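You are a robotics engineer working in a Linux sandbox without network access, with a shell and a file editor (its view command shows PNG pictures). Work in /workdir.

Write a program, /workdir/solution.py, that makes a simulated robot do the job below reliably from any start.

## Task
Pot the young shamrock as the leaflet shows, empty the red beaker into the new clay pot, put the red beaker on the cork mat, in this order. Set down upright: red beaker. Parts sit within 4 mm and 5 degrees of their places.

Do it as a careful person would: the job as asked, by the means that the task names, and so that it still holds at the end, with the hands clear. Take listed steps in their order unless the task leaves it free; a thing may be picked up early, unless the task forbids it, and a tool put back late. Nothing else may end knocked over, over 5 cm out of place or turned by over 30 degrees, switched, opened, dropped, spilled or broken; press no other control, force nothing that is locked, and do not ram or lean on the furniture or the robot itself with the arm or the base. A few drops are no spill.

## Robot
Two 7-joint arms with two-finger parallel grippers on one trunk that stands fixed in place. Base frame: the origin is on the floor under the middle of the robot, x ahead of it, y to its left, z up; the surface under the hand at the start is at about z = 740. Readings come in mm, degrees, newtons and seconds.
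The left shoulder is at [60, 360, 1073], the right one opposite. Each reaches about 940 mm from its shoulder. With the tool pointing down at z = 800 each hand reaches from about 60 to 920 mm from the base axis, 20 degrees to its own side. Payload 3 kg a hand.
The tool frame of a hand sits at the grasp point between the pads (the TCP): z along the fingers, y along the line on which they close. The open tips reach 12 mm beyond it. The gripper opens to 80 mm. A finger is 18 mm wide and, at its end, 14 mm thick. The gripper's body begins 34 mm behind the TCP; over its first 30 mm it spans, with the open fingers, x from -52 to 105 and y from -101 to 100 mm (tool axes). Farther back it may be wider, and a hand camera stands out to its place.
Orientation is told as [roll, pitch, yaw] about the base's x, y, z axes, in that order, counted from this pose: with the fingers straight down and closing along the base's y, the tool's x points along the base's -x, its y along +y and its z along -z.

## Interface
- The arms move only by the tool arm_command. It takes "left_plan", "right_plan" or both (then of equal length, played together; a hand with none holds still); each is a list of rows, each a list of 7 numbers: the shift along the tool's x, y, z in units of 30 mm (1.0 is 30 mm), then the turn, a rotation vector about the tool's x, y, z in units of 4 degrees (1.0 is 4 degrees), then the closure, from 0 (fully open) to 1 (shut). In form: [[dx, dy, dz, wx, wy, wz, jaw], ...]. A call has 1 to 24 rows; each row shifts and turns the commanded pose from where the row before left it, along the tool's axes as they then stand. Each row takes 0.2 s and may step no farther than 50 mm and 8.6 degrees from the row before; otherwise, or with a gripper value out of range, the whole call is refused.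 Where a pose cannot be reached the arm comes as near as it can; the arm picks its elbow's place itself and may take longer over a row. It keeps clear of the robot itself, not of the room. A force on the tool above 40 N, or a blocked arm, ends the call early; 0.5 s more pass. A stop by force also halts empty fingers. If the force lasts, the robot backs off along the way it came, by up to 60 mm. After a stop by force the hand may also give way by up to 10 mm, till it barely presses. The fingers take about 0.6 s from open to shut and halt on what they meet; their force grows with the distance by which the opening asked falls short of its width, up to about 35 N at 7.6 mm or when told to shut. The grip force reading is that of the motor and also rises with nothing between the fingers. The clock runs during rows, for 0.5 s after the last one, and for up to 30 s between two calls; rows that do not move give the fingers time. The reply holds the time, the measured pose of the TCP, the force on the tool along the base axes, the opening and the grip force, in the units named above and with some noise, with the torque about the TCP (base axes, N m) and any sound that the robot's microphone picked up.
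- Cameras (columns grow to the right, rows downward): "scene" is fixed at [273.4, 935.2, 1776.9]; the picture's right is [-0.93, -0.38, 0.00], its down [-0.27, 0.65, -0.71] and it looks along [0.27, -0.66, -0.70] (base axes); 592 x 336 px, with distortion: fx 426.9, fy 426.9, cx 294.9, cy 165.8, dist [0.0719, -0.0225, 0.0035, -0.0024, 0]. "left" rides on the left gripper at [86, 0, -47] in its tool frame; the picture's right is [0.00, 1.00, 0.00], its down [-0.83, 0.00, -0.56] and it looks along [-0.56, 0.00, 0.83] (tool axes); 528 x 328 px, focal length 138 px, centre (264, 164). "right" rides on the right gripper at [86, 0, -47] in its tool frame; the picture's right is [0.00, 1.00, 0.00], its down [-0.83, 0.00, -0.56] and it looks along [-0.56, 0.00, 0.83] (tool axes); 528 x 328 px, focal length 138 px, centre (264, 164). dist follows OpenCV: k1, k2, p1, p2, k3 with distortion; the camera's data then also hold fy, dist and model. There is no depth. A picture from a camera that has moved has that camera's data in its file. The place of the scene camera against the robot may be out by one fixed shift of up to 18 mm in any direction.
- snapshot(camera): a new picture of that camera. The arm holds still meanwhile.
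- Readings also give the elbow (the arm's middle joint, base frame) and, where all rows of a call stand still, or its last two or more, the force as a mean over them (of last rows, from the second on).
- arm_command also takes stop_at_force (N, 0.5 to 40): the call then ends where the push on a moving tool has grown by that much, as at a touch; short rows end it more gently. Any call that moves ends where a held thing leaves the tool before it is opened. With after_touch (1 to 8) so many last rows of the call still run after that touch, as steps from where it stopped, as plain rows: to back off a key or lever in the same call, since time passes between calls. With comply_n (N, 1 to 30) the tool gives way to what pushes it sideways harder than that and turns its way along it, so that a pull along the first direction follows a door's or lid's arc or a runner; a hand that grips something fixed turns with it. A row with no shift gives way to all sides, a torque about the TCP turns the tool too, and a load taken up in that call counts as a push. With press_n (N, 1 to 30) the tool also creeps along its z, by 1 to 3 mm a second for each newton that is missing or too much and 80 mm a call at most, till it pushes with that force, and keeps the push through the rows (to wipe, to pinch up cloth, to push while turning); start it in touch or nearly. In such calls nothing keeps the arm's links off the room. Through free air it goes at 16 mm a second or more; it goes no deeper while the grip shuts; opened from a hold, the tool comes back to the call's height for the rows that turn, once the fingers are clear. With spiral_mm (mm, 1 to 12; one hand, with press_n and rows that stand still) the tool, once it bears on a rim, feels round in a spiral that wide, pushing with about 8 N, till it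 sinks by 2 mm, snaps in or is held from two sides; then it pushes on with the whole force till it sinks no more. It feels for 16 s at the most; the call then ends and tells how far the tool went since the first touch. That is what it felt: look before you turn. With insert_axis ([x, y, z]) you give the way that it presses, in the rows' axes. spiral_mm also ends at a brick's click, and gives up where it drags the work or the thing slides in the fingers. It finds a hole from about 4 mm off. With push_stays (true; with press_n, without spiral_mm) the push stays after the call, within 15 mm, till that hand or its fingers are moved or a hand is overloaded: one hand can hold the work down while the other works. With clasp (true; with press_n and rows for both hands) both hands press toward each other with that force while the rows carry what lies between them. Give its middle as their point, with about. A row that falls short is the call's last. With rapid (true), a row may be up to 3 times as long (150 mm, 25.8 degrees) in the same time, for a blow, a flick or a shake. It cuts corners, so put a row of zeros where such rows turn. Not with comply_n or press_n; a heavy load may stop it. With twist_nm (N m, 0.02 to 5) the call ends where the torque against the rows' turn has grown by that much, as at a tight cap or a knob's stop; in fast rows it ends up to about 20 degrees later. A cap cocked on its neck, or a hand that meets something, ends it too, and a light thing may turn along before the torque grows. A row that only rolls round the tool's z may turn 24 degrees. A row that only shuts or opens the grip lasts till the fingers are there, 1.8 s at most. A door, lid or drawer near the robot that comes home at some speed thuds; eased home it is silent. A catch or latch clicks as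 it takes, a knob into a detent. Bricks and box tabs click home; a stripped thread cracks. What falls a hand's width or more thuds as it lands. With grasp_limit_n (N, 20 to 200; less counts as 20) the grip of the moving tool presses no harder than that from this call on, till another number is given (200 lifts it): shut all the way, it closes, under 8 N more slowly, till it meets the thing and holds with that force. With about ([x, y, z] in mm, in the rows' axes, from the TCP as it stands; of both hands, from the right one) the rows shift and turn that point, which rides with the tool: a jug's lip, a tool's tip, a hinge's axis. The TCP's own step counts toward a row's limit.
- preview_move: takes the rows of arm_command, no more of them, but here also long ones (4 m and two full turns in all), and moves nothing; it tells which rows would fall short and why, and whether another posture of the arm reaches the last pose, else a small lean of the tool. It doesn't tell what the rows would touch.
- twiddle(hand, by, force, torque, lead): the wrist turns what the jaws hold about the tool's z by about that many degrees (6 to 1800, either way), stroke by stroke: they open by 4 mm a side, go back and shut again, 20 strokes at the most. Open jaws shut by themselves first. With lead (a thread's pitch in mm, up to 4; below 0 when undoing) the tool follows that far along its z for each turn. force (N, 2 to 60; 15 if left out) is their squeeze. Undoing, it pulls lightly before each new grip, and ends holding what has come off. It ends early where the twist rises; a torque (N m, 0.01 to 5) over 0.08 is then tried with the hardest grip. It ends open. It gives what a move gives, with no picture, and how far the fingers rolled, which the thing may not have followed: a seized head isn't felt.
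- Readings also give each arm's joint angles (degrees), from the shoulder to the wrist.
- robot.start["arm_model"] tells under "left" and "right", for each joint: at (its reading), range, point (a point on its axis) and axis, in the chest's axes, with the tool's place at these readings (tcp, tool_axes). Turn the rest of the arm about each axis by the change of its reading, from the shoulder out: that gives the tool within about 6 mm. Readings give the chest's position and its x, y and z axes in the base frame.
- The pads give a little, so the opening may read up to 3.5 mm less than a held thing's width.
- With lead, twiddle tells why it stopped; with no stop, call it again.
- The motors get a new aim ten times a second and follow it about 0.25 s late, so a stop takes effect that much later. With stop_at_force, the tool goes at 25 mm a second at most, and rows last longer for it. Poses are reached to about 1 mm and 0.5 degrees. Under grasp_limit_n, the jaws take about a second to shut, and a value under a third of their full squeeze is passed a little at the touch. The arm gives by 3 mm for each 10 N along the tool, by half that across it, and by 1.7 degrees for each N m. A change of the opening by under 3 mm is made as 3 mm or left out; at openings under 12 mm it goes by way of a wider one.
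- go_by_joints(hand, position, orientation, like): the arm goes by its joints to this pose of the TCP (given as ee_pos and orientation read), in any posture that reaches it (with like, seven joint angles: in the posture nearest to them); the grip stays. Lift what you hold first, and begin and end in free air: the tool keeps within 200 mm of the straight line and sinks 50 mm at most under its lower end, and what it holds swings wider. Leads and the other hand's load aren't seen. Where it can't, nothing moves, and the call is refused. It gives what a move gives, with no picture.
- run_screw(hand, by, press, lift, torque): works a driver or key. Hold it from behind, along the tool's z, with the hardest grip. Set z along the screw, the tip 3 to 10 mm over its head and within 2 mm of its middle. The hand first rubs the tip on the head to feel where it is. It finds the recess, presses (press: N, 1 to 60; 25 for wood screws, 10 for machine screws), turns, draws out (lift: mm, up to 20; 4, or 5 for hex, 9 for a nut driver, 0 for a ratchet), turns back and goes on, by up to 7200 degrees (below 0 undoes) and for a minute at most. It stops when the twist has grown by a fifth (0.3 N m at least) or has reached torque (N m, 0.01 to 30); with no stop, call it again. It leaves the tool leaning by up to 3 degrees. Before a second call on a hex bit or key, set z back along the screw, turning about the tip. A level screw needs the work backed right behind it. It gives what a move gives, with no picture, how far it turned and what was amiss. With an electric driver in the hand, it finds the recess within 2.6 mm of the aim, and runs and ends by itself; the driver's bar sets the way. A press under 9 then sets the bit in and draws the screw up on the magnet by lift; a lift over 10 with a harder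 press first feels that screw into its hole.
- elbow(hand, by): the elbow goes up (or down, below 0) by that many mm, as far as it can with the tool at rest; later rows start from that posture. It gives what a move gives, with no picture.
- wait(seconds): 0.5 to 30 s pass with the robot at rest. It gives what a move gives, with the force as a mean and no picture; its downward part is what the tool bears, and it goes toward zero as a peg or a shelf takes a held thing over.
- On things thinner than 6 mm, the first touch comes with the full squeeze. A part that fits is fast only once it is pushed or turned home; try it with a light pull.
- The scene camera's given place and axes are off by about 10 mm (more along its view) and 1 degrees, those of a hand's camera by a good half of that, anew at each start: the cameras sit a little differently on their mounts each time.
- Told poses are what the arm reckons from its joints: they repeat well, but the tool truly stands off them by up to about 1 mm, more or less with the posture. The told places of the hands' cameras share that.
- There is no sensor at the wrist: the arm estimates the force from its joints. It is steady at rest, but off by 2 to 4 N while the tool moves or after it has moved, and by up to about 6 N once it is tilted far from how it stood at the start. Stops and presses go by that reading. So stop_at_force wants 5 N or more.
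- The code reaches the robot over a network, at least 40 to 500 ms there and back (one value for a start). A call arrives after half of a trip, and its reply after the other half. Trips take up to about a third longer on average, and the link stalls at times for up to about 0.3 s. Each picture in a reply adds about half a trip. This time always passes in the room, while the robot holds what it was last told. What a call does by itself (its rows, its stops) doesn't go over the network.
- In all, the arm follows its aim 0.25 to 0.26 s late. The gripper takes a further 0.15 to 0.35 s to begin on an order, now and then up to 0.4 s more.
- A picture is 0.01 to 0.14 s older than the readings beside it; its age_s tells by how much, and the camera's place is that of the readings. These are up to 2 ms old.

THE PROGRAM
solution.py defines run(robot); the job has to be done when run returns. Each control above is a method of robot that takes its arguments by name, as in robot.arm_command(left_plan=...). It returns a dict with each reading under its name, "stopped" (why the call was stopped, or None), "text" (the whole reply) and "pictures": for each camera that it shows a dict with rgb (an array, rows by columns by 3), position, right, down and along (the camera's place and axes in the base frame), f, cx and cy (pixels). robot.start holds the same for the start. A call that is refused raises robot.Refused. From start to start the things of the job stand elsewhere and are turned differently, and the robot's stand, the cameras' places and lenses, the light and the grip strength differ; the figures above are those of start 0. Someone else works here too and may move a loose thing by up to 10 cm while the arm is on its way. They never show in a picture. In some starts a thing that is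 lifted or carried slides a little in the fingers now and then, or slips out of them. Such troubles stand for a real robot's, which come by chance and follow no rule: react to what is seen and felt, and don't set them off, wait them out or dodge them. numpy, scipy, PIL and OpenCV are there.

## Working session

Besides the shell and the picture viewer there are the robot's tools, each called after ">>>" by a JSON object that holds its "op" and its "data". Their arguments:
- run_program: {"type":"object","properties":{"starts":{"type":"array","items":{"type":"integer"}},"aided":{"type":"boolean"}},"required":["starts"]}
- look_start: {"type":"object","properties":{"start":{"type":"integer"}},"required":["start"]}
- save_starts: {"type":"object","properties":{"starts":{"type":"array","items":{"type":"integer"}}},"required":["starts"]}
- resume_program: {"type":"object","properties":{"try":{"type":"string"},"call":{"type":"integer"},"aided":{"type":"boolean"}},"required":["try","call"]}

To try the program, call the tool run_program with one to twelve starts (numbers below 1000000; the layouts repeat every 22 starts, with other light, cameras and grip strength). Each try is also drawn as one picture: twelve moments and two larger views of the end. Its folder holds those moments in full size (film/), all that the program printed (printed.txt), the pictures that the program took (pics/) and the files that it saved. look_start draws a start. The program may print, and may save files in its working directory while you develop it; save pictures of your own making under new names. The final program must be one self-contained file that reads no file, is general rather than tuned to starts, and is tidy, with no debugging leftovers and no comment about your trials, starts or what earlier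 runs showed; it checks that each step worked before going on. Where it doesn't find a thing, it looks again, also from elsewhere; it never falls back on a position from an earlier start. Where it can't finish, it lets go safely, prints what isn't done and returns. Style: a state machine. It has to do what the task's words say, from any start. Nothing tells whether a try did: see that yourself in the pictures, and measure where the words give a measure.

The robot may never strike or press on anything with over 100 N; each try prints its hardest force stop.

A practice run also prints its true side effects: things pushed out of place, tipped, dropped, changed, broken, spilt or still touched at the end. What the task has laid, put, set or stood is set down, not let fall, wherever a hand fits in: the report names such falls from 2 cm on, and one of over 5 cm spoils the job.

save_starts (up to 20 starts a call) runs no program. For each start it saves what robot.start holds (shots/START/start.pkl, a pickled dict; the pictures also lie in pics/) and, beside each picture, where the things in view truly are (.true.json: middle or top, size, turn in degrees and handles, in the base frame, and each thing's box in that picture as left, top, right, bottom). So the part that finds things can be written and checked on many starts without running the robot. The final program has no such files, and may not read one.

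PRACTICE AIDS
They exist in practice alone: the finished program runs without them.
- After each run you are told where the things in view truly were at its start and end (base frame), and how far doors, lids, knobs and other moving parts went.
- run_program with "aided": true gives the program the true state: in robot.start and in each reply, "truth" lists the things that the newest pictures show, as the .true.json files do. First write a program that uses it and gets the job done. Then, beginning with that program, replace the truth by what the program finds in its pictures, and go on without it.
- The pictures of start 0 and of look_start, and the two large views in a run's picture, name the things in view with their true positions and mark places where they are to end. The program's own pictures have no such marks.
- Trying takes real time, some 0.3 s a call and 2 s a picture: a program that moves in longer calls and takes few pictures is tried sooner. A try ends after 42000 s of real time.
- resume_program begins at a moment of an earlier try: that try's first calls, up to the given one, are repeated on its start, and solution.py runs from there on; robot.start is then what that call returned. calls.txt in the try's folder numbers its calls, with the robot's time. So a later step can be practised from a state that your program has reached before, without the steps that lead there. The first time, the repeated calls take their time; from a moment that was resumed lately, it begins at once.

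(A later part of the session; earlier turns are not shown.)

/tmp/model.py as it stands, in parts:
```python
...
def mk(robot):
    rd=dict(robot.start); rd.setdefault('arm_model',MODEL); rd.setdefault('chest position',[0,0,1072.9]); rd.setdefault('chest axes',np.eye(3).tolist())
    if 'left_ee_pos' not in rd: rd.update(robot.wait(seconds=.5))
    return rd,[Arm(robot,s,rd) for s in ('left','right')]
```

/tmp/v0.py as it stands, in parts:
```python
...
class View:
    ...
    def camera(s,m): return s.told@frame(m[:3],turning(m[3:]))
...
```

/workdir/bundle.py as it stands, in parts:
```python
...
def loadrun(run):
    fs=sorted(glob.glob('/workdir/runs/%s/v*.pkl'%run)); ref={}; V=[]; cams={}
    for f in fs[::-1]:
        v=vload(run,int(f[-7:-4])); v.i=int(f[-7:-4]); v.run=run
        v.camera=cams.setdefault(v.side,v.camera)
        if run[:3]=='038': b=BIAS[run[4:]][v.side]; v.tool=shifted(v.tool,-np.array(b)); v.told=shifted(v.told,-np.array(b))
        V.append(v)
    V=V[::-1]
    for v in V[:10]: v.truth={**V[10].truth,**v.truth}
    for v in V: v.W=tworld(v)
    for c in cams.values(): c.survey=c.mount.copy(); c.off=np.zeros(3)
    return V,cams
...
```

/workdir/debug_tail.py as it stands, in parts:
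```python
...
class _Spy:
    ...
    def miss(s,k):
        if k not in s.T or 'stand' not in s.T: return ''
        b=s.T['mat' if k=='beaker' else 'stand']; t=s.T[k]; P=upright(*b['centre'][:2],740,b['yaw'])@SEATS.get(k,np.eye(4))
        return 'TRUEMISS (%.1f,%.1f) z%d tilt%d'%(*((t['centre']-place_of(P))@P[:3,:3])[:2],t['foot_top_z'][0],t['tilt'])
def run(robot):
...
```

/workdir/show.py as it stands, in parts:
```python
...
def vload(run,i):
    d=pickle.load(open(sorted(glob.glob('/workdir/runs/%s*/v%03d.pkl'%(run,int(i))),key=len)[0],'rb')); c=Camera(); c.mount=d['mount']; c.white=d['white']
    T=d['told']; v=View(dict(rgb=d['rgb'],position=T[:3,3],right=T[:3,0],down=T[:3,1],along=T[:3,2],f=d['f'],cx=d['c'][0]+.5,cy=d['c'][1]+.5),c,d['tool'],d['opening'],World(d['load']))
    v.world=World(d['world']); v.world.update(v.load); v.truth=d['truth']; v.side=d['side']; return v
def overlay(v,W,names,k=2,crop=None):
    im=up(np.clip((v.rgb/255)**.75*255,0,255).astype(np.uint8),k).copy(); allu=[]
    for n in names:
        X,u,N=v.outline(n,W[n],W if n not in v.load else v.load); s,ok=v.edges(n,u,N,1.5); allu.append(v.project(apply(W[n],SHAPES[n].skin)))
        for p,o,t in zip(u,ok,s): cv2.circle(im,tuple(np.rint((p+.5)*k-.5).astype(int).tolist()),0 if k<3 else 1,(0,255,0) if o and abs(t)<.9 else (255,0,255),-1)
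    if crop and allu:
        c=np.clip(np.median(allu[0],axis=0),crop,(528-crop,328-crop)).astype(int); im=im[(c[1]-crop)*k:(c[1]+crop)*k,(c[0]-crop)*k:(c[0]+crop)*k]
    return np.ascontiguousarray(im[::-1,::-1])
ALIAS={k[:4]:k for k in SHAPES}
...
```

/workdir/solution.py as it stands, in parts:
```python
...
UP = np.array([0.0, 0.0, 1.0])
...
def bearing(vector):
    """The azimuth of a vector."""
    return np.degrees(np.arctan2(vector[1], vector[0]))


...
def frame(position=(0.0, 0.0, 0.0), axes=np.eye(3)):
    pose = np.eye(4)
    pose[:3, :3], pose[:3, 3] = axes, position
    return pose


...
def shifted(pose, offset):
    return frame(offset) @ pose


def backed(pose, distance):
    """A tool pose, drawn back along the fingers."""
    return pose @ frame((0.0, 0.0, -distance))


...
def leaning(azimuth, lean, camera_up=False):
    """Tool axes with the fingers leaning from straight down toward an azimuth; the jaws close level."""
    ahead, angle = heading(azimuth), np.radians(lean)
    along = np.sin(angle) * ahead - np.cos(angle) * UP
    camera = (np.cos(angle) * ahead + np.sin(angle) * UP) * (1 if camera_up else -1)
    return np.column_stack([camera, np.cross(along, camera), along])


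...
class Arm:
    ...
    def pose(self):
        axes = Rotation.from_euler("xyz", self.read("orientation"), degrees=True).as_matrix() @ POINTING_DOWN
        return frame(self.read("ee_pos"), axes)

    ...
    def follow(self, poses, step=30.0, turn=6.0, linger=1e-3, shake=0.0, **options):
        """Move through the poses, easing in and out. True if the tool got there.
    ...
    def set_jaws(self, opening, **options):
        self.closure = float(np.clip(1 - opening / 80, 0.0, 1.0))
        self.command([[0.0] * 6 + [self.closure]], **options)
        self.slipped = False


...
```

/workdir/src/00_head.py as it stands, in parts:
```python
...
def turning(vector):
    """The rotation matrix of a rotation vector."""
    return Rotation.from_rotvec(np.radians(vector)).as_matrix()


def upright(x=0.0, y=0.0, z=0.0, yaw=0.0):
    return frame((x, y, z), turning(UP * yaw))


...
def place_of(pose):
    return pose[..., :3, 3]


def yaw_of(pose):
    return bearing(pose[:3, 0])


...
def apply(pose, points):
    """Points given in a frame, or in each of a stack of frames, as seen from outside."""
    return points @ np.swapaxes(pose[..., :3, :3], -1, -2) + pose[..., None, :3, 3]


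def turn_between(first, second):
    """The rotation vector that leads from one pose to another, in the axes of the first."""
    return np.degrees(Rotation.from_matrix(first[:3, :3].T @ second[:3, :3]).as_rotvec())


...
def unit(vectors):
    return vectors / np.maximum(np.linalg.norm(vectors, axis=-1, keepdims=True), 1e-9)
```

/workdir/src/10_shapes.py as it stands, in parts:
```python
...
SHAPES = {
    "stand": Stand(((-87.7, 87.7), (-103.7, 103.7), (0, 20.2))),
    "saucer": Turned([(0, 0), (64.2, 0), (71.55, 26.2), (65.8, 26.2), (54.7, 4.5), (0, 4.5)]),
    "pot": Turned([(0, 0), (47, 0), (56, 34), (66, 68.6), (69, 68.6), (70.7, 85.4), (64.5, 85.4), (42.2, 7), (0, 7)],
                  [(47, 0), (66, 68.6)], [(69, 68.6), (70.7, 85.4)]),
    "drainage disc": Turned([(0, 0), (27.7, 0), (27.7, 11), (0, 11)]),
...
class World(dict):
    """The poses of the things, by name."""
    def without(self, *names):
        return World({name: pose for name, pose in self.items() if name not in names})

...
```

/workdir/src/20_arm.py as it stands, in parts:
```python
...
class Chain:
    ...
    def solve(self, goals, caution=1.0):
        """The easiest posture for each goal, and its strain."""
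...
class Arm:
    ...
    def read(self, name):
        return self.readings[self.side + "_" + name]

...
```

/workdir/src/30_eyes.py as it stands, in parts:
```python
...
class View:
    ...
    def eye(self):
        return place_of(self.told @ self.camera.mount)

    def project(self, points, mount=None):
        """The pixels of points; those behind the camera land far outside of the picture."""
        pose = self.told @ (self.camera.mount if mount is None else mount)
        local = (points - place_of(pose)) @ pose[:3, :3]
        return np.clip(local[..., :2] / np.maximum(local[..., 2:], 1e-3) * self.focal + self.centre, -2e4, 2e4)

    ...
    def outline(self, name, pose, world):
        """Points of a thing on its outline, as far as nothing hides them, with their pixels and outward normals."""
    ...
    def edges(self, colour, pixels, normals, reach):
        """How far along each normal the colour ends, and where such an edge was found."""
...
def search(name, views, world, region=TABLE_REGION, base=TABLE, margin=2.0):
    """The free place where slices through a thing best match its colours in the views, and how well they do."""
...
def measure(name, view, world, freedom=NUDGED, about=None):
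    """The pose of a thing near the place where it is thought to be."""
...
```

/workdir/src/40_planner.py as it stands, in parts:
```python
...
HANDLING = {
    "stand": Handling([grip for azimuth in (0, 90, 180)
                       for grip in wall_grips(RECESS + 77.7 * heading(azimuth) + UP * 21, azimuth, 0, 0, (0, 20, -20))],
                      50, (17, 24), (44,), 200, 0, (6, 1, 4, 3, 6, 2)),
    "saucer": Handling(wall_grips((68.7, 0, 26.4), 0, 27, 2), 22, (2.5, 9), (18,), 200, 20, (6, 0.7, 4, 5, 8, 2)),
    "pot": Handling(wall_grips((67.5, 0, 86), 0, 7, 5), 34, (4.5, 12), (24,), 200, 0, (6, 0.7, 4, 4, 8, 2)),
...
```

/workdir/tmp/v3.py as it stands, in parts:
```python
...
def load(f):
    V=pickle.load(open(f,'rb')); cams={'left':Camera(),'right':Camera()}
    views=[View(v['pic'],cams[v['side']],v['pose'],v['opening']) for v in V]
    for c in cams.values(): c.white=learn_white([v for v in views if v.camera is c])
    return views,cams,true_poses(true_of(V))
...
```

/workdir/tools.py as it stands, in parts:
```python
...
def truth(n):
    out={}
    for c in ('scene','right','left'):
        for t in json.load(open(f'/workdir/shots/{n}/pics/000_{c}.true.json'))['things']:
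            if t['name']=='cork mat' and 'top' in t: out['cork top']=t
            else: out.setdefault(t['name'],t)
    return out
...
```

```bash
cd /workdir; cat > /tmp/x_d.py <<'E'
def run(robot):
    rd,arms=mk(robot); arm=min(arms,key=lambda a:a.opening); rng=np.random.default_rng(SEED); f=open('log.txt','w')
    def T(k=NAME): 
        t=[t for t in rd['truth'] if t['name']==k][0]; T.tilt=t['tilt']; return np.array(t['centre'],float)
    arm.closure=1; robot.snapshot(camera=arm.side); rd.update(robot.wait(seconds=.5)); home=T(); up=arm.pose[2,0]>0.02
    az=bearing(arm.pose[:3,0])+(0 if up else 180); depth=4; off=np.zeros(3); lean=0; top=752+(NAME[0]=='c')
    for k in range(N):
        c=T(); s0=rng.choice(FIRST)
        P=arm.pose; arm.follow([shifted(P,(home-c)*(1,1,0)+UP*(top-6+H+depth-c[2])+rng.uniform(-.5,.5,3))],step=12); a=T(); o=arm.opening; fell=-1
        for i,s in enumerate((s0,s0+3.3,s0+7)):
            arm.set_jaws(s); o2=arm.opening
            if T()[2]<751: fell=i; break
        arm.set_jaws(78); b=T()
        print('%.1f %.1f %d %.1f %.1f %d %.1f %.1f %.1f'%(depth,s0,lean,o,o2,fell,off[0],(b-a)@np.cross(arm.pose[:3,1],UP),(b-a)@arm.pose[:3,1]),file=f,flush=True)
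        depth=rng.uniform(2.5,8); off=rng.normal(0,1,3)*(1.3,1,0); lean=rng.choice(LEANS)
        tool=backed(frame((b[0],b[1],top-depth),leaning(az+rng.uniform(-15,15),lean,up)),10)@frame(off)
        arm.follow([shifted(tool,UP*15),tool],step=12); arm.set_jaws(0,grasp_limit_n=20)
NAME='drainage disc'; SEED=3; N=600; H=25; LEANS=(0,0,7,14); FIRST=(53,54,55,56,57,58)
E
cat src/*.py /tmp/model.py /tmp/x_d.py > solution.py; grep 'grasp open 5[34]' runs/068_start15/log.txt runs/068_start21/log.txt runs/068_start17/log.txt | cut -c1-70
cat > /tmp/sd.py <<'E'
import sys,glob,numpy as np
for r in sys.argv[1:]:
  a=np.vstack([np.loadtxt(glob.glob('/workdir/runs/%s*/log.txt'%x)[0])[1:] for x in r.split(',')]); d=np.hypot(a[:,7],a[:,8]); print(r)
  def show(tag,m):
    if m.sum(): print('  %-14s n%3d rms x%.2f y%.2f  >1.8:%4.1f%% >2.8:%4.1f%% max %.1f late %.2f'%(tag,m.sum(),*np.sqrt((a[m,7:9]**2).mean(0)),100*(d[m]>1.8).mean(),100*(d[m]>2.8).mean(),d[m].max(),(a[m,5]!=0).mean()))
  for lo,hi in ((2,3.5),(3.5,5),(5,6.5),(6.5,9)): show('depth%s'%lo,(a[:,0]>=lo)&(a[:,0]<hi))
  for s in np.unique(a[:,1]): m=a[:,1]==s; show('cmd%.0f>%.1f'%(s,a[m,4].mean()),m)
  for s in np.unique(a[:,2]): show('lean%d'%s,a[:,2]==s)
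E
```

```text
runs/068_start15/log.txt:179.3 #84 grasp open 54.0 -> carry intool [ 3
runs/068_start15/log.txt:219.8 #105 grasp open 53.2 -> carry intool [ 
runs/068_start15/log.txt:282.6 #131 grasp open 53.6 -> carry intool [ 
runs/068_start15/log.txt:330.7 #155 grasp open 53.6 -> carry intool [ 
runs/068_start15/log.txt:495.4 #241 grasp open 54.0 -> carry intool [ 
runs/068_start21/log.txt:142.4 #82 grasp open 53.9 -> carry intool [ 2
runs/068_start21/log.txt:192.6 #108 grasp open 53.3 -> carry intool [-
runs/068_start21/log.txt:321.7 #185 grasp open 53.6 -> carry intool [ 
runs/068_start21/log.txt:380.4 #223 grasp open 53.0 -> carry intool [-
runs/068_start17/log.txt:142.2 #80 grasp open 53.6 -> carry intool [ 0
runs/068_start17/log.txt:191.2 #106 grasp open 53.6 -> carry intool [-
runs/068_start17/log.txt:278.2 #161 grasp open 53.3 -> carry intool [-
```

>>> {"op": "resume_program", "data": {"try": "068_start15", "call": 84, "aided": true}}

```text
start 15: the program ran to its end; ended at 5719 s after 3133 calls; force stops 1, the hardest at 40 N; side effects: rp crock is still touched; picture: runs/075_start15/film.png
truly, at the start (base frame, mm): wooden pot stand middle [812.0, -82.0, 750.0], turned -110.0 degrees; yellow name label middle [609.0, -144.0, 769.0], turned -70.0 degrees; glazed saucer middle [604.0, 166.0, 753.0], turned 111.0 degrees; new clay pot middle [829.0, 148.0, 783.0], turned -73.0 degrees; drainage disc middle [755.0, 321.0, 746.0], turned 152.0 degrees; coir disc middle [630.0, 384.0, 747.0], turned 109.0 degrees; young shamrock middle [803.0, -316.0, 763.0], turned 89.0 degrees; red beaker middle [762.0, -401.0, 810.0], turned 75.0 degrees; cork mat top [651.0, -374.0, 745.0], turned -86.0 degrees; second young leaf tuft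 middle [775.0, -316.0, 834.0], turned to 0.0 degrees (shut -45.0, open 60.0); third young leaf tuft middle [795.0, -341.0, 838.0], turned to 0.0 degrees (shut -45.0, open 60.0); first young leaf tuft middle [795.0, -288.0, 830.0], turned to 0.0 degrees (shut -45.0, open 60.0); little label block middle [609.0, -144.0, 750.0], turned -70.0 degrees; cork mat middle [651.0, -374.0, 743.0], turned -86.0 degrees; fifth young leaf tuft middle [826.0, -301.0, 834.0], turned to 0.0 degrees (shut -45.0, open 60.0); fourth young leaf tuft middle [824.0, -333.0, 836.0], turned to 0.0 degrees (shut -45.0, open 60.0)
truly, at the end (base frame, mm): wooden pot stand middle [811.0, -83.0, 750.0], turned -110.0 degrees; yellow name label middle [609.0, -144.0, 769.0], turned -70.0 degrees; glazed saucer middle [825.0, -90.0, 759.0], turned 119.0 degrees; new clay pot middle [828.0, -90.0, 795.0], turned -76.0 degrees; drainage disc middle [756.0, 324.0, 746.0], turned 145.0 degrees; coir disc middle [630.0, 384.0, 747.0], turned 109.0 degrees; young shamrock middle [803.0, -316.0, 763.0], turned 89.0 degrees; red beaker middle [762.0, -401.0, 810.0], turned 75.0 degrees; cork mat top [651.0, -374.0, 745.0], turned -86.0 degrees; cork mat middle [651.0, -374.0, 743.0], turned -86.0 degrees
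truly, parts that move: second young leaf tuft turns from -45 (shut) to 60 (open) degrees: 0 at the start, 0 to 0 on the way, 0 at the end; third young leaf tuft turns from -45 (shut) to 60 (open) degrees: 0 at the start, 0 to 0 on the way, 0 at the end; first young leaf tuft turns from -45 (shut) to 60 (open) degrees: 0 at the start, 0 to 0 on the way, 0 at the end; fifth young leaf tuft turns from -45 (shut) to 60 (open) degrees: 0 at the start, 0 to 0 on the way, 0 at the end; fourth young leaf tuft turns from -45 (shut) to 60 (open) degrees: 0 at the start, 0 to 0 on the way, 0 at the end
```

```bash
cd /workdir; python3 /tmp/sd.py 075
```

```text
075
  depth2         n107 rms x0.72 y0.83  >1.8: 6.5% >2.8: 1.9% max 6.3 late 0.16
  depth3.5       n151 rms x0.47 y0.67  >1.8: 4.0% >2.8: 1.3% max 3.2 late 0.17
  depth5         n169 rms x0.57 y0.68  >1.8: 6.5% >2.8: 0.6% max 4.1 late 0.27
  depth6.5       n172 rms x0.55 y0.83  >1.8: 4.7% >2.8: 1.7% max 7.0 late 0.24
  cmd53>56.3     n112 rms x0.36 y0.80  >1.8: 2.7% >2.8: 0.9% max 6.0 late 0.98
  cmd54>55.6     n 90 rms x0.59 y0.59  >1.8: 4.4% >2.8: 1.1% max 4.1 late 0.23
  cmd55>55.6     n100 rms x0.80 y0.56  >1.8: 3.0% >2.8: 1.0% max 6.3 late 0.00
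  cmd56>56.1     n104 rms x0.67 y0.94  >1.8:15.4% >2.8: 3.8% max 3.6 late 0.00
  cmd57>57.1     n 99 rms x0.46 y0.80  >1.8: 1.0% >2.8: 1.0% max 7.0 late 0.00
  cmd58>58.0     n 94 rms x0.45 y0.72  >1.8: 5.3% >2.8: 0.0% max 2.1 late 0.00
  lean0          n293 rms x0.51 y0.70  >1.8: 5.5% >2.8: 0.7% max 6.0 late 0.22
  lean7          n139 rms x0.55 y0.57  >1.8: 2.9% >2.8: 1.4% max 4.1 late 0.22
  lean14         n167 rms x0.69 y0.94  >1.8: 7.2% >2.8: 2.4% max 7.0 late 0.22
```

```bash
cd /workdir
cat > /tmp/st2.py <<'E'
import re,glob,sys,numpy as np,collections
R=collections.defaultdict(list); E=r'e\(([-\d.]+),([-\d.]+)'
for f in sum([sorted(glob.glob('/workdir/runs/%s*/log.txt'%p)) for p in sys.argv[1:]],[]):
    held=None; st=None; n=f.split('start')[1].split('/')[0]; last=None
    for l in open(f):
        m=re.search(r'choose == ([\w ]+): ([\w ]+?) (left|right)',l)
        if m: name=m[2]; last=None
        m=re.search(r'weigh_up v(\d+) True o\S+ prior'+E+r'.*? s([\d.]+)/\d+ '+E,l)
        if m: held=(m[1],np.array([float(m[k]) for k in ((5,6) if float(m[4])>.55 else (2,3))]),float(m[4]))
        m=re.search(r'confirm v(\d+) (\w+) True s([\d.]+)/\d+ '+E,l)
        if m:
            e=np.array([float(m[4]),float(m[5])])
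            if held and held[0]==m[1]: last=(*(held[1]-e),n,m[1],held[2])
            if m[2]=='stand': st=(m[1],e)
        if 'REL' in l and last and name!='beaker': R['aim '+name].append(last); last=None
        m=re.search(r'examine v(\d+) ([\w ]+?) True s?([\d.]+)\S* '+E,l)
        if m and st and st[0]==m[1]: R['check '+m[2]].append((*(np.array([float(m[4]),float(m[5])])-st[1]),n,m[1],float(m[3])))
for k in sorted(R):
    a=np.array([x[:2] for x in R[k]]); d=np.hypot(*a.T)
    print('%-20s n%d mean %.1f %.1f rms %.2f %.2f'%(k,len(a),*a.mean(0),*np.sqrt((a**2).mean(0))),' '.join('%s:v%s(%.1f,%.1f)s%.2f'%(*R[k][i][2:4],*a[i],R[k][i][4]) for i in np.argsort(-d)[:4]))
E
python3 /tmp/st2.py 068 052_start1; sed -n 1,25p show.py | cut -c1-220
```

```text
aim coir disc        n12 mean -0.4 0.0 rms 1.51 0.87 20:v45(-3.8,-0.3)s0.92 18:v47(-1.9,2.4)s0.59 12:v47(1.8,-0.6)s0.91 10:v44(-1.6,0.4)s0.70
aim drainage disc    n12 mean 0.4 -0.2 rms 0.87 0.93 14:v28(0.8,-1.8)s0.26 12:v38(0.4,-1.6)s0.86 17:v28(0.8,-1.3)s0.00 19:v28(1.3,0.5)s0.12
aim label            n12 mean 0.1 -0.2 rms 0.88 0.77 14:v57(1.8,1.4)s0.83 20:v105(-1.5,-0.2)s0.91 15:v65(-1.1,1.0)s0.94 16:v73(1.1,-0.7)s0.80
aim pot              n13 mean 0.1 0.1 rms 1.78 0.72 18:v28(5.8,2.1)s0.41 10:v25(-1.8,0.0)s0.88 15:v25(-1.1,-0.6)s0.93 21:v23(-1.0,-0.5)s0.77
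aim saucer           n12 mean 0.1 0.7 rms 1.22 1.18 15:v19(3.2,2.2)s0.71 18:v17(-1.3,2.0)s0.92 16:v16(-0.8,1.8)s0.72 20:v22(1.7,-0.2)s0.71
aim shamrock         n18 mean 0.2 0.6 rms 1.31 1.72 20:v88(1.5,4.5)s0.53 18:v62(-4.4,1.5)s0.53 16:v60(0.7,3.7)s0.53 20:v60(0.8,3.1)s0.55
check coir disc      n12 mean 0.2 0.0 rms 0.50 0.50 21:v36(0.9,0.6)s0.94 15:v52(0.4,-0.9)s0.98 12:v48(-0.8,0.5)s0.98 17:v35(0.7,-0.3)s1.00
check drainage disc  n12 mean 0.0 0.2 rms 0.73 0.40 12:v39(-1.5,0.8)s0.80 16:v41(1.1,-0.0)s0.85 21:v30(0.6,0.7)s0.81 15:v39(0.9,-0.2)s0.78
check label          n12 mean 0.0 -0.0 rms 0.34 0.63 12:v61(0.4,1.6)s0.88 17:v58(0.4,-1.0)s0.98 13:v60(-0.6,-0.7)s0.98 14:v58(0.1,0.5)s1.00
check pot            n13 mean 0.2 0.2 rms 1.03 0.53 20:v29(2.2,0.3)s0.56 12:v30(1.7,1.1)s0.64 16:v23(1.0,-1.1)s0.74 13:v23(-1.4,-0.2)s0.94
check saucer         n12 mean 0.2 -0.1 rms 0.49 0.38 14:v17(0.9,-0.1)s1.00 10:v17(0.0,-0.9)s1.00 21:v18(0.8,0.2)s1.00 16:v17(0.3,-0.7)s1.00
check shamrock       n18 mean -0.9 0.2 rms 1.11 0.69 12:v55(-2.3,-0.5)s0.83 21:v43(-1.1,1.6)s0.95 18:v63(-1.6,0.9)s0.96 13:v54(-1.3,0.8)s0.92
# show.py run  v1:name[,name] v2:... -> tmp/a.png
import sys,glob,pickle; sys.path.insert(0,'/workdir')
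for m in sorted(glob.glob('/workdir/src/*.py')): exec(open(m).read())
from tools import up,save,sheet
def vload(run,i):
    d=pickle.load(open(sorted(glob.glob('/workdir/runs/%s*/v%03d.pkl'%(run,int(i))),key=len)[0],'rb')); c=Camera(); c.mount=d['mount']; c.white=d['white']
    T=d['told']; v=View(dict(rgb=d['rgb'],position=T[:3,3],right=T[:3,0],down=T[:3,1],along=T[:3,2],f=d['f'],cx=d['c'][0]+.5,cy=d['c'][1]+.5),c,d['tool'],d['opening'],World(d['load']))
    v.world=World(d['world']); v.world.update(v.load); v.truth=d['truth']; v.side=d['side']; return v
def overlay(v,W,names,k=2,crop=None):
    im=up(np.clip((v.rgb/255)**.75*255,0,255).astype(np.uint8),k).copy(); allu=[]
    for n in names:
        X,u,N=v.outline(n,W[n],W if n not in v.load else v.load); s,ok=v.edges(n,u,N,1.5); allu.append(v.project(apply(W[n],SHAPES[n].skin)))
        for p,o,t in zip(u,ok,s): cv2.circle(im,tuple(np.rint((p+.5)*k-.5).astype(int).tolist()),0 if k<3 else 1,(0,255,0) if o and abs(t)<.9 else (255,0,255),-1)
    if crop and allu:
        c=np.clip(np.median(allu[0],axis=0),crop,(528-crop,328-crop)).astype(int); im=im[(c[1]-crop)*k:(c[1]+crop)*k,(c[0]-crop)*k:(c[0]+crop)*k]
    return np.ascontiguousarray(im[::-1,::-1])
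ALIAS={k[:4]:k for k in SHAPES}
if __name__=='__main__':
    ims=[]; k=1; crop=None; cols=3
    for a in sys.argv[1:]:
        if a.startswith('k='): k=int(a[2:])
        elif a.startswith('crop='): crop=int(a[5:])
        elif a.startswith('cols='): cols=int(a[5:])
        elif '_' in a: run=a
        else:
```

```bash
cd /workdir; cat > /tmp/v1.py <<'E'
# v1.py run:view:name[,name] ... measured outlines overlaid -> tmp/a.png
exec(open('/workdir/show.py').read().split("if __name__")[0])
ims=[]
for a in sys.argv[1:]:
    n,i,names=a.split(':'); run=n if '_' in n else os.environ.get('R','068')+'_start'+n if (os:=__import__('os')) else 0
    v=vload(run,i); W=World(v.world); names=[ALIAS[x] for x in names.split(',')]; s=a
    for k in names:
        if k in v.load: r=measure(k,v,v.load,HANDLING[k].play,v.load[k] if k=='shamrock' else v.tool); v.load[k]=r.pose
        else: r=measure(k,v,v.world.without(*v.load))
        W[k]=r.pose; t=v.truth[k]; h={'shamrock':23}.get(k,SHAPES[k].height/2)
        s+=' %s %.2f/%d %s'%(k[:4],r.support,r.count,np.round(apply(r.pose,UP[None]*h)[0]-t['centre'],1))
    print(s,'eye',np.round(v.eye-place_of(W[names[-1]])))
    ims.append(overlay(v,W,names,2)[:500,230:830])
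while len(ims)%2: ims.append(ims[0]*0)
cv2.imwrite('/workdir/tmp/a.png',np.vstack([np.hstack(ims[k:k+2]) for k in range(0,len(ims),2)])[...,::-1])
E
sed -i 's/^ims=\[\]/import os; ims=[]/; s/ if (os:=__import__(.os.)) else 0//' /tmp/v1.py; python3 /tmp/v1.py 20:45:coir,pot 18:47:coir,pot 18:62:sham,pot 20:29:pot
```

```text
20:45:coir,pot coir 0.92/128 [-0.4 -0.8 -0.8] pot 0.73/177 [ 3.4 -0.5 -0.8] eye [-84.   4. 143.]
18:47:coir,pot coir 0.59/95 [-0.7  3.1  0.3] pot 0.71/228 [ 1.2  0.7 -0.8] eye [   7. -103.  137.]
18:62:sham,pot sham 0.53/125 [-0.1  1.5  1.4] pot 0.82/188 [ 2.2  0.6 -0.8] eye [ -12. -113.  231.]
20:29:pot pot 0.56/250 [ 1.7  0.2 -0.8] eye [  1.  -1. 261.]
```

View /workdir/tmp/a.png

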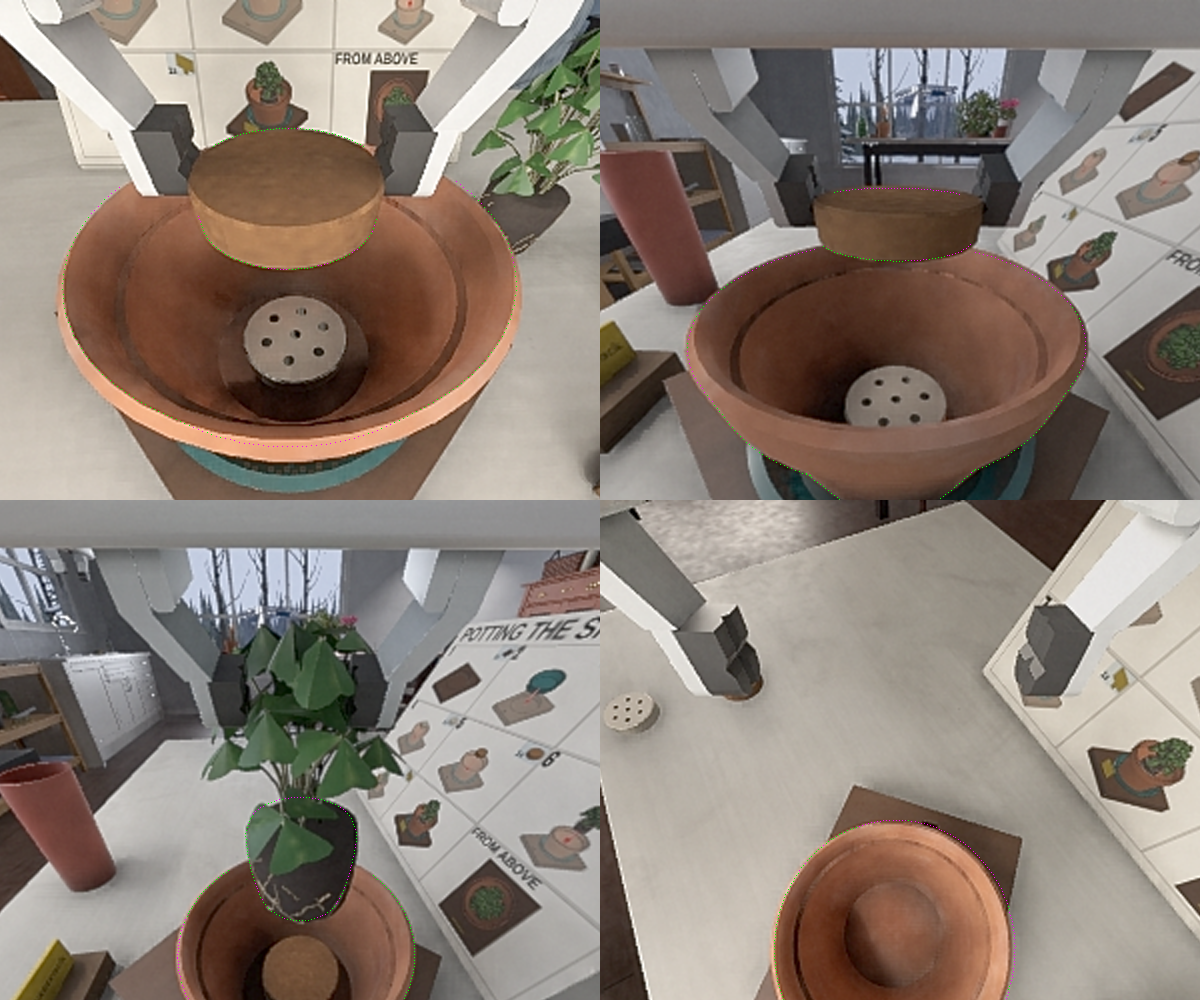

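```bash
cd /workdir; cat > /tmp/b2.py <<'E'
# bundle over all saved views of a run with true places; saves mounts to tmp/mounts.pkl
exec(open('/workdir/show.py').read().split("if __name__")[0])
import os,collections
STATIC=('saucer','pot','stand','beaker','mat','coir disc')
def truepose(v,n):
    t=v.truth.get(n)
    if not t or t['tilt']>0 or n not in v.world or n in v.load: return None
    P=v.world[n]; T=upright(*t['centre'][:2],P[2,3],yaw_of(P))
    return T if np.linalg.norm(place_of(T-P))<6 and abs(t['foot_top_z'][0]-P[2,3])<2 else None
def bundle(run,focal=True):
    V=[vload(run,f[-7:-4]) for f in sorted(glob.glob('/workdir/runs/%s/v*.pkl'%run))]
    for v in V[:10]: v.world=V[11].world; v.truth=V[11].truth
    M0={v.side:v.camera.mount for v in V[10:]}; Wh={v.side:v.camera.white for v in V[10:]}
    keys={}; obs=[]
    def idx(k,n,s):
        if k not in keys: keys[k]=(sum(len(x[1]) for x in keys.values()),np.array(s,float))
        return keys[k][0]
    for s in ('left','right'): idx(s,7,(5,5,9,.8,.8,.8,.02 if focal else 1e-5))
    for i,v in enumerate(V):
        if v.side not in M0: continue
        v.camera.white=Wh[v.side]; v.told0=v.told.copy(); v.f0=v.focal
        for n in STATIC:
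            T=truepose(v,n)
            if T is not None and np.linalg.norm(place_of(T)-v.eye)<520 and unit(place_of(T)-v.eye)@v.told[:3,2]>.6:
                obs.append((v,n,T,idx(('v',i),6,(.5,.5,.5,.06,.06,.06)),idx((n,*place_of(T).round()),3,(.3,.3,.5*(n in('stand','mat'))+1e-4)),i))
    sig=np.concatenate([x[1] for x in keys.values()]); x=np.zeros(len(sig))
    for s in M0: k=keys[s][0]; x[k:k+3]=place_of(M0[s]); x[k+3:k+6]=turn_between(np.eye(4),M0[s])
    x0=x.copy(); out=[]
    for reach in (3,2,1.5):
        H=np.diag(1/sig**2); g=-x/sig**2; out=[]
        for v,n,T,iv,it,i in obs:
            ic=keys[v.side][0]; I=np.r_[ic:ic+7,iv:iv+6,it:it+3]
            def setup(p):
                v.camera.mount=frame(p[:3],turning(p[3:6])); v.focal=v.f0*(1+p[6]); v.told=shifted(v.told0@frame(axes=turning(p[10:13])),p[7:10])
                return shifted(T,(p[13],p[14],0))@upright(yaw=p[15])
            P=setup(x[I]); X,u,N=v.outline(n,P,v.world.without(*v.load))
            if len(X)<20: continue
            zoom=np.maximum(1,v.focal/np.linalg.norm(apply(P,X)-v.eye,axis=1)); s,ok=v.edges(n,u,N,reach*np.median(zoom)); X,tg,Nz=X[ok],(u+s[:,None]*N)[ok],(N/zoom[:,None])[ok]
            if len(X)<15: continue
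            def res(p): P=setup(p); return np.sum((v.project(apply(P,X))-tg)*Nz,axis=1)
            r=res(x[I]); J=np.column_stack([(res(x[I]+1e-3*e)-r)/1e-3 for e in np.eye(16)]); w=1/(1+(r/(reach*.4))**2)*min(1,40/len(r))/.4**2
            H[np.ix_(I,I)]+=J.T*w@J; g[I]-=J.T*w@r; setup(x[I])
            out.append((n,i,X,r*zoom[ok]*np.linalg.norm(apply(P,X)-v.eye,axis=1)/v.focal,np.linalg.norm(apply(P,X)-v.eye,axis=1),r,(v.eye-place_of(P))@P[:3,:3]))
        x+=np.linalg.solve(H,g)
    M={}
    for s in M0:
        k=keys[s][0]; print(run,s[0],'survey',x0[k:k+6].round(1),'diff',(x-x0)[k:k+6].round(2),'f %.4f'%x[k+6]); M[s]=frame(x[k:k+3],turning(x[k+3:k+6]))
    return M,out
if __name__=='__main__':
    np.set_printoptions(suppress=True,linewidth=200)
    for n in sys.argv[2:]:
        r=n if '_' in n else '068_start'+n; pickle.dump(bundle(r,int(sys.argv[1])),open('/workdir/tmp/b2_%s_%s.pkl'%(r,sys.argv[1]),'wb'))
E
time (python3 /tmp/b2.py 1 14 15 16 17 > /tmp/o1 2>&1 & python3 /tmp/b2.py 1 18 19 20 21 > /tmp/o2 2>&1; wait); cat /tmp/o1 /tmp/o2 | cut -c10-
```

```text
14 r survey [ 2.6  0.6 -1.8 -0.4 -0.2 -0.5] diff [ 0.6  -0.17  0.28 -0.07 -0.08  0.04] f 0.0007
14 l survey [ 1.9  2.5 -0.2  0.   0.3 -0.1] diff [ 0.37 -0.64 -0.07 -0.03 -0.1  -0.04] f 0.0009
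15 r survey [ 0.1 -0.2 -7.9 -0.2  0.2 -0.3] diff [ 0.15  0.68  0.89  0.11 -0.04  0.03] f -0.0010
15 l survey [-4.  -4.8 -6.  -0.5  0.  -0.5] diff [-0.15 -0.07  1.48  0.04  0.01  0.05] f -0.0019
16 r survey [ 1.3  2.3 -3.1 -0.3  0.2  0.6] diff [ 0.08 -0.42  0.52 -0.07 -0.01 -0.08] f -0.0007
16 l survey [ 0.9  5.5  7.3 -0.3  0.5  0.3] diff [-0.06  1.13  0.93  0.19 -0.04 -0.03] f -0.0020
17 r survey [-2.2  0.5 11.3 -0.3  0.2 -0.3] diff [-0.4   0.19  0.52  0.03  0.09 -0.01] f -0.0006
17 l survey [-1.5  1.2  5.1 -0.2 -0.1  0.2] diff [-0.05  0.57  0.56  0.09 -0.01 -0.02] f -0.0009
18 r survey [ 0.5 -2.2 -2.  -0.1 -0.4 -0. ] diff [ 0.11 -0.59  0.37  0.06  0.12  0.12] f -0.0019
18 l survey [ 2.5 -1.2  7.  -0.4 -0.   0.3] diff [ 0.57 -1.56  1.21 -0.17 -0.05  0.1 ] f -0.0044
19 r survey [-1.9  6.3 -2.5 -0.5  0.3 -0.6] diff [ 0.22  0.64  0.91  0.09  0.13 -0.05] f -0.0024
19 l survey [-0.5  1.6  4.  -0.2  0.6  0.3] diff [ 0.19  0.33  0.49  0.13  0.06 -0.06] f -0.0026
20 r survey [-2.8 -4.   9.6  0.5  0.5  0.2] diff [-0.23 -0.49  0.68  0.04  0.05  0.06] f -0.0051
20 l survey [-2.6 -4.8 13.2 -0.1 -0.2  0. ] diff [-0.08 -0.66  0.17 -0.1  -0.06  0.02] f -0.0001
21 r survey [-5.1 -0.9 -3.4 -0.4  0.  -0.3] diff [ 0.01 -0.04 -0.03 -0.03  0.1   0.12] f -0.0001
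21 l survey [0.4 0.7 5.4 0.4 0.1 0. ] diff [ 0.74 -0.45  0.21  0.04 -0.14  0.13] f -0.0009
real	0m38.801s
user	1m2.536s
sys	0m2.847s
```

```bash
cd /workdir && wc -l src/*.py && cat build.sh && cat src/00_head.py src/10_shapes.py
```

```text
  108 src/00_head.py
  134 src/10_shapes.py
  179 src/20_arm.py
  348 src/30_eyes.py
  322 src/40_planner.py
  434 src/50_job.py
 1525 total
#!/bin/bash
# build.sh [debug [extra tail]]
cd /workdir; cat src/*.py > solution.py
[ -n "$1" ] && cat debug_tail.py >> solution.py
[ -n "$2" ] && cat "$2" >> solution.py
python3 -m py_compile solution.py && wc -l solution.py
"""Pot the young shamrock as the leaflet shows, pour the soil in, and put the beaker on the cork mat.

The job is a state machine (class Job). It rests on a model of the things on the table (World), on the hand
cameras that keep this model up to date (Eyes), on a planner that picks grips and paths in it (Planner), and on
the two arms (Arm). Lengths are in mm and angles in degrees, joint angles in radians. A pose is a 4 x 4 matrix in
the base frame; the pose of a thing is that of the middle of its foot.
"""
from collections import Counter, namedtuple
from itertools import product

import cv2
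import numpy as np
from scipy.ndimage import map_coordinates, maximum_filter1d
from scipy.spatial.transform import Rotation

# ---------------------------------------------------------------------------------------------------- geometry

TABLE = 740.0
UP = np.array([0.0, 0.0, 1.0])
POINTING_DOWN = np.diag([-1.0, 1.0, -1.0])


def heading(azimuth):
    """The level unit vector at this azimuth."""
    return np.array([np.cos(np.radians(azimuth)), np.sin(np.radians(azimuth)), 0.0])


def bearing(vector):
    """The azimuth of a vector."""
    return np.degrees(np.arctan2(vector[1], vector[0]))


def wrapped(angle):
    return (angle + 180.0) % 360.0 - 180.0


def frame(position=(0.0, 0.0, 0.0), axes=np.eye(3)):
    pose = np.eye(4)
    pose[:3, :3], pose[:3, 3] = axes, position
    return pose


def turning(vector):
    """The rotation matrix of a rotation vector."""
    return Rotation.from_rotvec(np.radians(vector)).as_matrix()


def upright(x=0.0, y=0.0, z=0.0, yaw=0.0):
    return frame((x, y, z), turning(UP * yaw))


def shifted(pose, offset):
    return frame(offset) @ pose


def backed(pose, distance):
    """A tool pose, drawn back along the fingers."""
    return pose @ frame((0.0, 0.0, -distance))


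def inverse(pose):
    return np.linalg.inv(pose)


def place_of(pose):
    return pose[..., :3, 3]


def yaw_of(pose):
    return bearing(pose[:3, 0])


def tilt_of(pose):
    return np.degrees(np.arccos(np.clip(pose[2, 2], -1.0, 1.0)))


def apply(pose, points):
    """Points given in a frame, or in each of a stack of frames, as seen from outside."""
    return points @ np.swapaxes(pose[..., :3, :3], -1, -2) + pose[..., None, :3, 3]


def turn_between(first, second):
    """The rotation vector that leads from one pose to another, in the axes of the first."""
    return np.degrees(Rotation.from_matrix(first[:3, :3].T @ second[:3, :3]).as_rotvec())


def apart(first, second):
    """The distance and the angle between two poses."""
    return np.linalg.norm(place_of(first) - place_of(second)), np.linalg.norm(turn_between(first, second))


def blend(first, second, share):
    return frame(place_of(first) + share * (place_of(second) - place_of(first)),
                 first[:3, :3] @ turning(share * turn_between(first, second)))


def leaning(azimuth, lean, camera_up=False):
    """Tool axes with the fingers leaning from straight down toward an azimuth; the jaws close level."""
    ahead, angle = heading(azimuth), np.radians(lean)
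    along = np.sin(angle) * ahead - np.cos(angle) * UP
    camera = (np.cos(angle) * ahead + np.sin(angle) * UP) * (1 if camera_up else -1)
    return np.column_stack([camera, np.cross(along, camera), along])


def unit(vectors):
    return vectors / np.maximum(np.linalg.norm(vectors, axis=-1, keepdims=True), 1e-9)


# ------------------------------------------------------------------------------------------------------ things

def ring(radius, z, count=64):
    angles = np.linspace(0, 2 * np.pi, count, endpoint=False)
    return np.column_stack([radius * np.cos(angles), radius * np.sin(angles), np.full(count, float(z))])


def corners(box):
    """The corners of a box that is given by its spans along x, y and z."""
    return np.array(list(product(*box)), float)


def lattice(box, spacing):
    """Points all over the faces of a box."""
    points = np.array(list(product(*(np.linspace(a, b, int(np.ceil(abs(b - a) / spacing)) + 1) for a, b in box))))
    return points[np.isclose(points[:, :, None], np.array(box)).any(axis=(1, 2))]


class Turned:
    """A round solid, given by its half section (radius, z); each hull lists the circles of a convex part of it."""
    SCALE, SIZE, FLOOR = 2, 400, 200

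    def __init__(self, section, *hulls):
        section = np.array(section, float)
        solid = np.zeros((self.SIZE * self.SCALE,) * 2, np.uint8)
        cv2.fillPoly(solid, [np.rint((section + (0, self.FLOOR)) * self.SCALE).astype(np.int32)], 1)
        outside, inside = (cv2.distanceTransform(m, cv2.DIST_L2, cv2.DIST_MASK_PRECISE) for m in (1 - solid, solid))
        self.field = (outside - inside) / self.SCALE
        self.hulls = [np.vstack([ring(*circle) for circle in hull]) for hull in hulls or [section]]
        self.skin = np.vstack([ring(r, z, int(r / 2) + 1) for r, z in section])
        self.radius, self.height = section.max(axis=0)

    def distance(self, points):
        cells = np.stack([points[..., 2] + self.FLOOR, np.hypot(points[..., 0], points[..., 1])]) * self.SCALE
        rows, columns = np.clip(np.rint(cells).astype(int), 0, len(self.field) - 1)
        return self.field[rows, columns]


class Boxes:
    """A solid made of boxes, which may all lean by one angle about x."""

    def __init__(self, *boxes, lean=0.0):
        self.boxes, self.axes = np.array(boxes, float), turning((lean, 0.0, 0.0))
        self.hulls = [lattice(box, 14) @ self.axes.T for box in boxes]
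        self.skin = np.vstack(self.hulls)
        self.radius, self.height = np.hypot(*self.skin.T[:2]).max(), self.skin[:, 2].max()

    def distance(self, points):
        beyond = np.abs((points @ self.axes)[..., None, :] - self.boxes.mean(axis=2)) - np.ptp(self.boxes, axis=2) / 2
        return (np.linalg.norm(np.maximum(beyond, 0), axis=-1) + np.minimum(beyond.max(axis=-1), 0)).min(axis=-1)


class Stand(Boxes):
    """A box with a round recess."""

    def distance(self, points):
        recess = np.maximum(np.linalg.norm((points - RECESS)[..., :2], axis=-1) - 67.5, 6 - points[..., 2])
        return np.maximum(super().distance(points), -recess)


SHAPES = {
    "stand": Stand(((-87.7, 87.7), (-103.7, 103.7), (0, 20.2))),
    "saucer": Turned([(0, 0), (64.2, 0), (71.55, 26.2), (65.8, 26.2), (54.7, 4.5), (0, 4.5)]),
    "pot": Turned([(0, 0), (47, 0), (56, 34), (66, 68.6), (69, 68.6), (70.7, 85.4), (64.5, 85.4), (42.2, 7), (0, 7)],
                  [(47, 0), (66, 68.6)], [(69, 68.6), (70.7, 85.4)]),
    "drainage disc": Turned([(0, 0), (27.7, 0), (27.7, 11), (0, 11)]),
    "coir disc": Turned([(0, 0), (27.7, 0), (27.7, 12), (0, 12)]),
    "shamrock": Turned([(0, 0), (22, 0), (27.5, 46), (48, 62), (48, 80), (42, 90), (29, 110), (16, 121), (0, 128)],
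                       [(22.4, 0), (24.1, 5), (26.3, 18), (27.2, 32), (27.2, 40), (24.7, 46)]),
    "label": Boxes(((-27.7, 27.7), (-2, 2), (14, 43.4)), ((-7, 7), (-2, 2), (0, 14))),
    "block": Boxes(((-34, 34), (-25, 25), (0, 21))),
    "beaker": Turned([(0, 0), (25.8, 0), (26.7, 35), (27.6, 70), (28.5, 105), (29.4, 139.7), (27, 139.7), (23, 4), (0, 4)]),
    "mat": Boxes(((-54.8, 54.8), (-54.8, 54.8), (0, 5))),
    "leaflet": Boxes(((-210, 210), (0, 4), (0, 297)), lean=-27.0),
}

SLOT = np.array([0.0, -87.5, 21.0])
RECESS = np.array([0.0, 16.0, 0.0])
SEATS = {name: frame(RECESS + UP * height) for name, height in
         {"saucer": 6.0, "pot": 11.5, "drainage disc": 19.0, "coir disc": 31.0, "shamrock": 44.0}.items()}
SEATS["label"] = frame(SLOT - UP * 14)

# The gripper in its tool frame: housing, connector, camera and the camera's stalk.
PALM = [((-20, 20), (-100, 100), (-60, -34)), ((-28, 28), (-102, 102), (-155, -60)),
        ((-52, -28), (-16, 16), (-80, -44)), ((72, 114), (-16, 16), (-82, -50)), ((28, 72), (-5, 5), (-98, -72))]
PALM_POINTS = np.vstack([lattice(box, 11 if box[2][1] > -55 else 22) for box in PALM])
LENS, GAZE = np.array([86.0, 0.0, -47.0]), np.array([-0.5633, 0.0, 0.8262])


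def fingers(opening):
    """The boxes of both fingers in the tool frame."""
    sections = ((9, 14, (0, 12)), (10, 17, (-8, 0)), (10.5, 22, (-17, -8)), (10.5, 25, (-34, -17)))
    return [((-width, width), sorted((side * opening / 2, side * (opening / 2 + thickness))), span)
            for side in (1, -1) for width, thickness, span in sections]


def gripper_points(opening):
    return np.vstack([PALM_POINTS] + [lattice(box, 9) for box in fingers(opening)])


class World(dict):
    """The poses of the things, by name."""

    def without(self, *names):
        return World({name: pose for name, pose in self.items() if name not in names})

    def moved(self, name, pose):
        return World({**self, name: pose})

    def distance(self, points, limit=60.0, table=True):
        """How far the points are from the nearest thing or the table, up to a limit."""
        flat = points.reshape(-1, 3)
        nearest = np.minimum(flat[:, 2] - TABLE, limit) if table else np.full(len(flat), limit)
        for name, pose in self.items():
            shape = SHAPES[name]
            offset, span = flat - place_of(pose), shape.radius + limit + shape.height * np.hypot(*pose[:2, 2])
            near = (offset[:, 0] ** 2 + offset[:, 1] ** 2 < span ** 2) & (offset[:, 2] < shape.height + span)
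            nearest[near] = np.minimum(nearest[near], shape.distance(offset[near] @ pose[:3, :3]))
        return nearest.reshape(points.shape[:-1])

    def clearance(self, poses, points, limit=25.0, table=True):
        """For each pose, the gap that is left round the points that ride with it."""
        return np.concatenate([self.distance(apply(poses[k:k + 200], points), limit, table).min(axis=1)
                               for k in range(0, len(poses), 200)])

    def settled(self, name, pose):
        """Where a thing comes to stand if it sinks straight down from a pose."""
        heights = np.append(np.arange(pose[2, 3] + 3, TABLE, -0.5), TABLE)
        sunk = np.array([upright(*place_of(pose)[:2], z, yaw_of(pose)) for z in heights])
        foot = SHAPES[name].skin[SHAPES[name].skin[:, 2] < 1] / 2
        blocked = self.without(name).clearance(sunk, foot, table=False) < 0
        return sunk[np.append(blocked[1:], True).argmax()]
```

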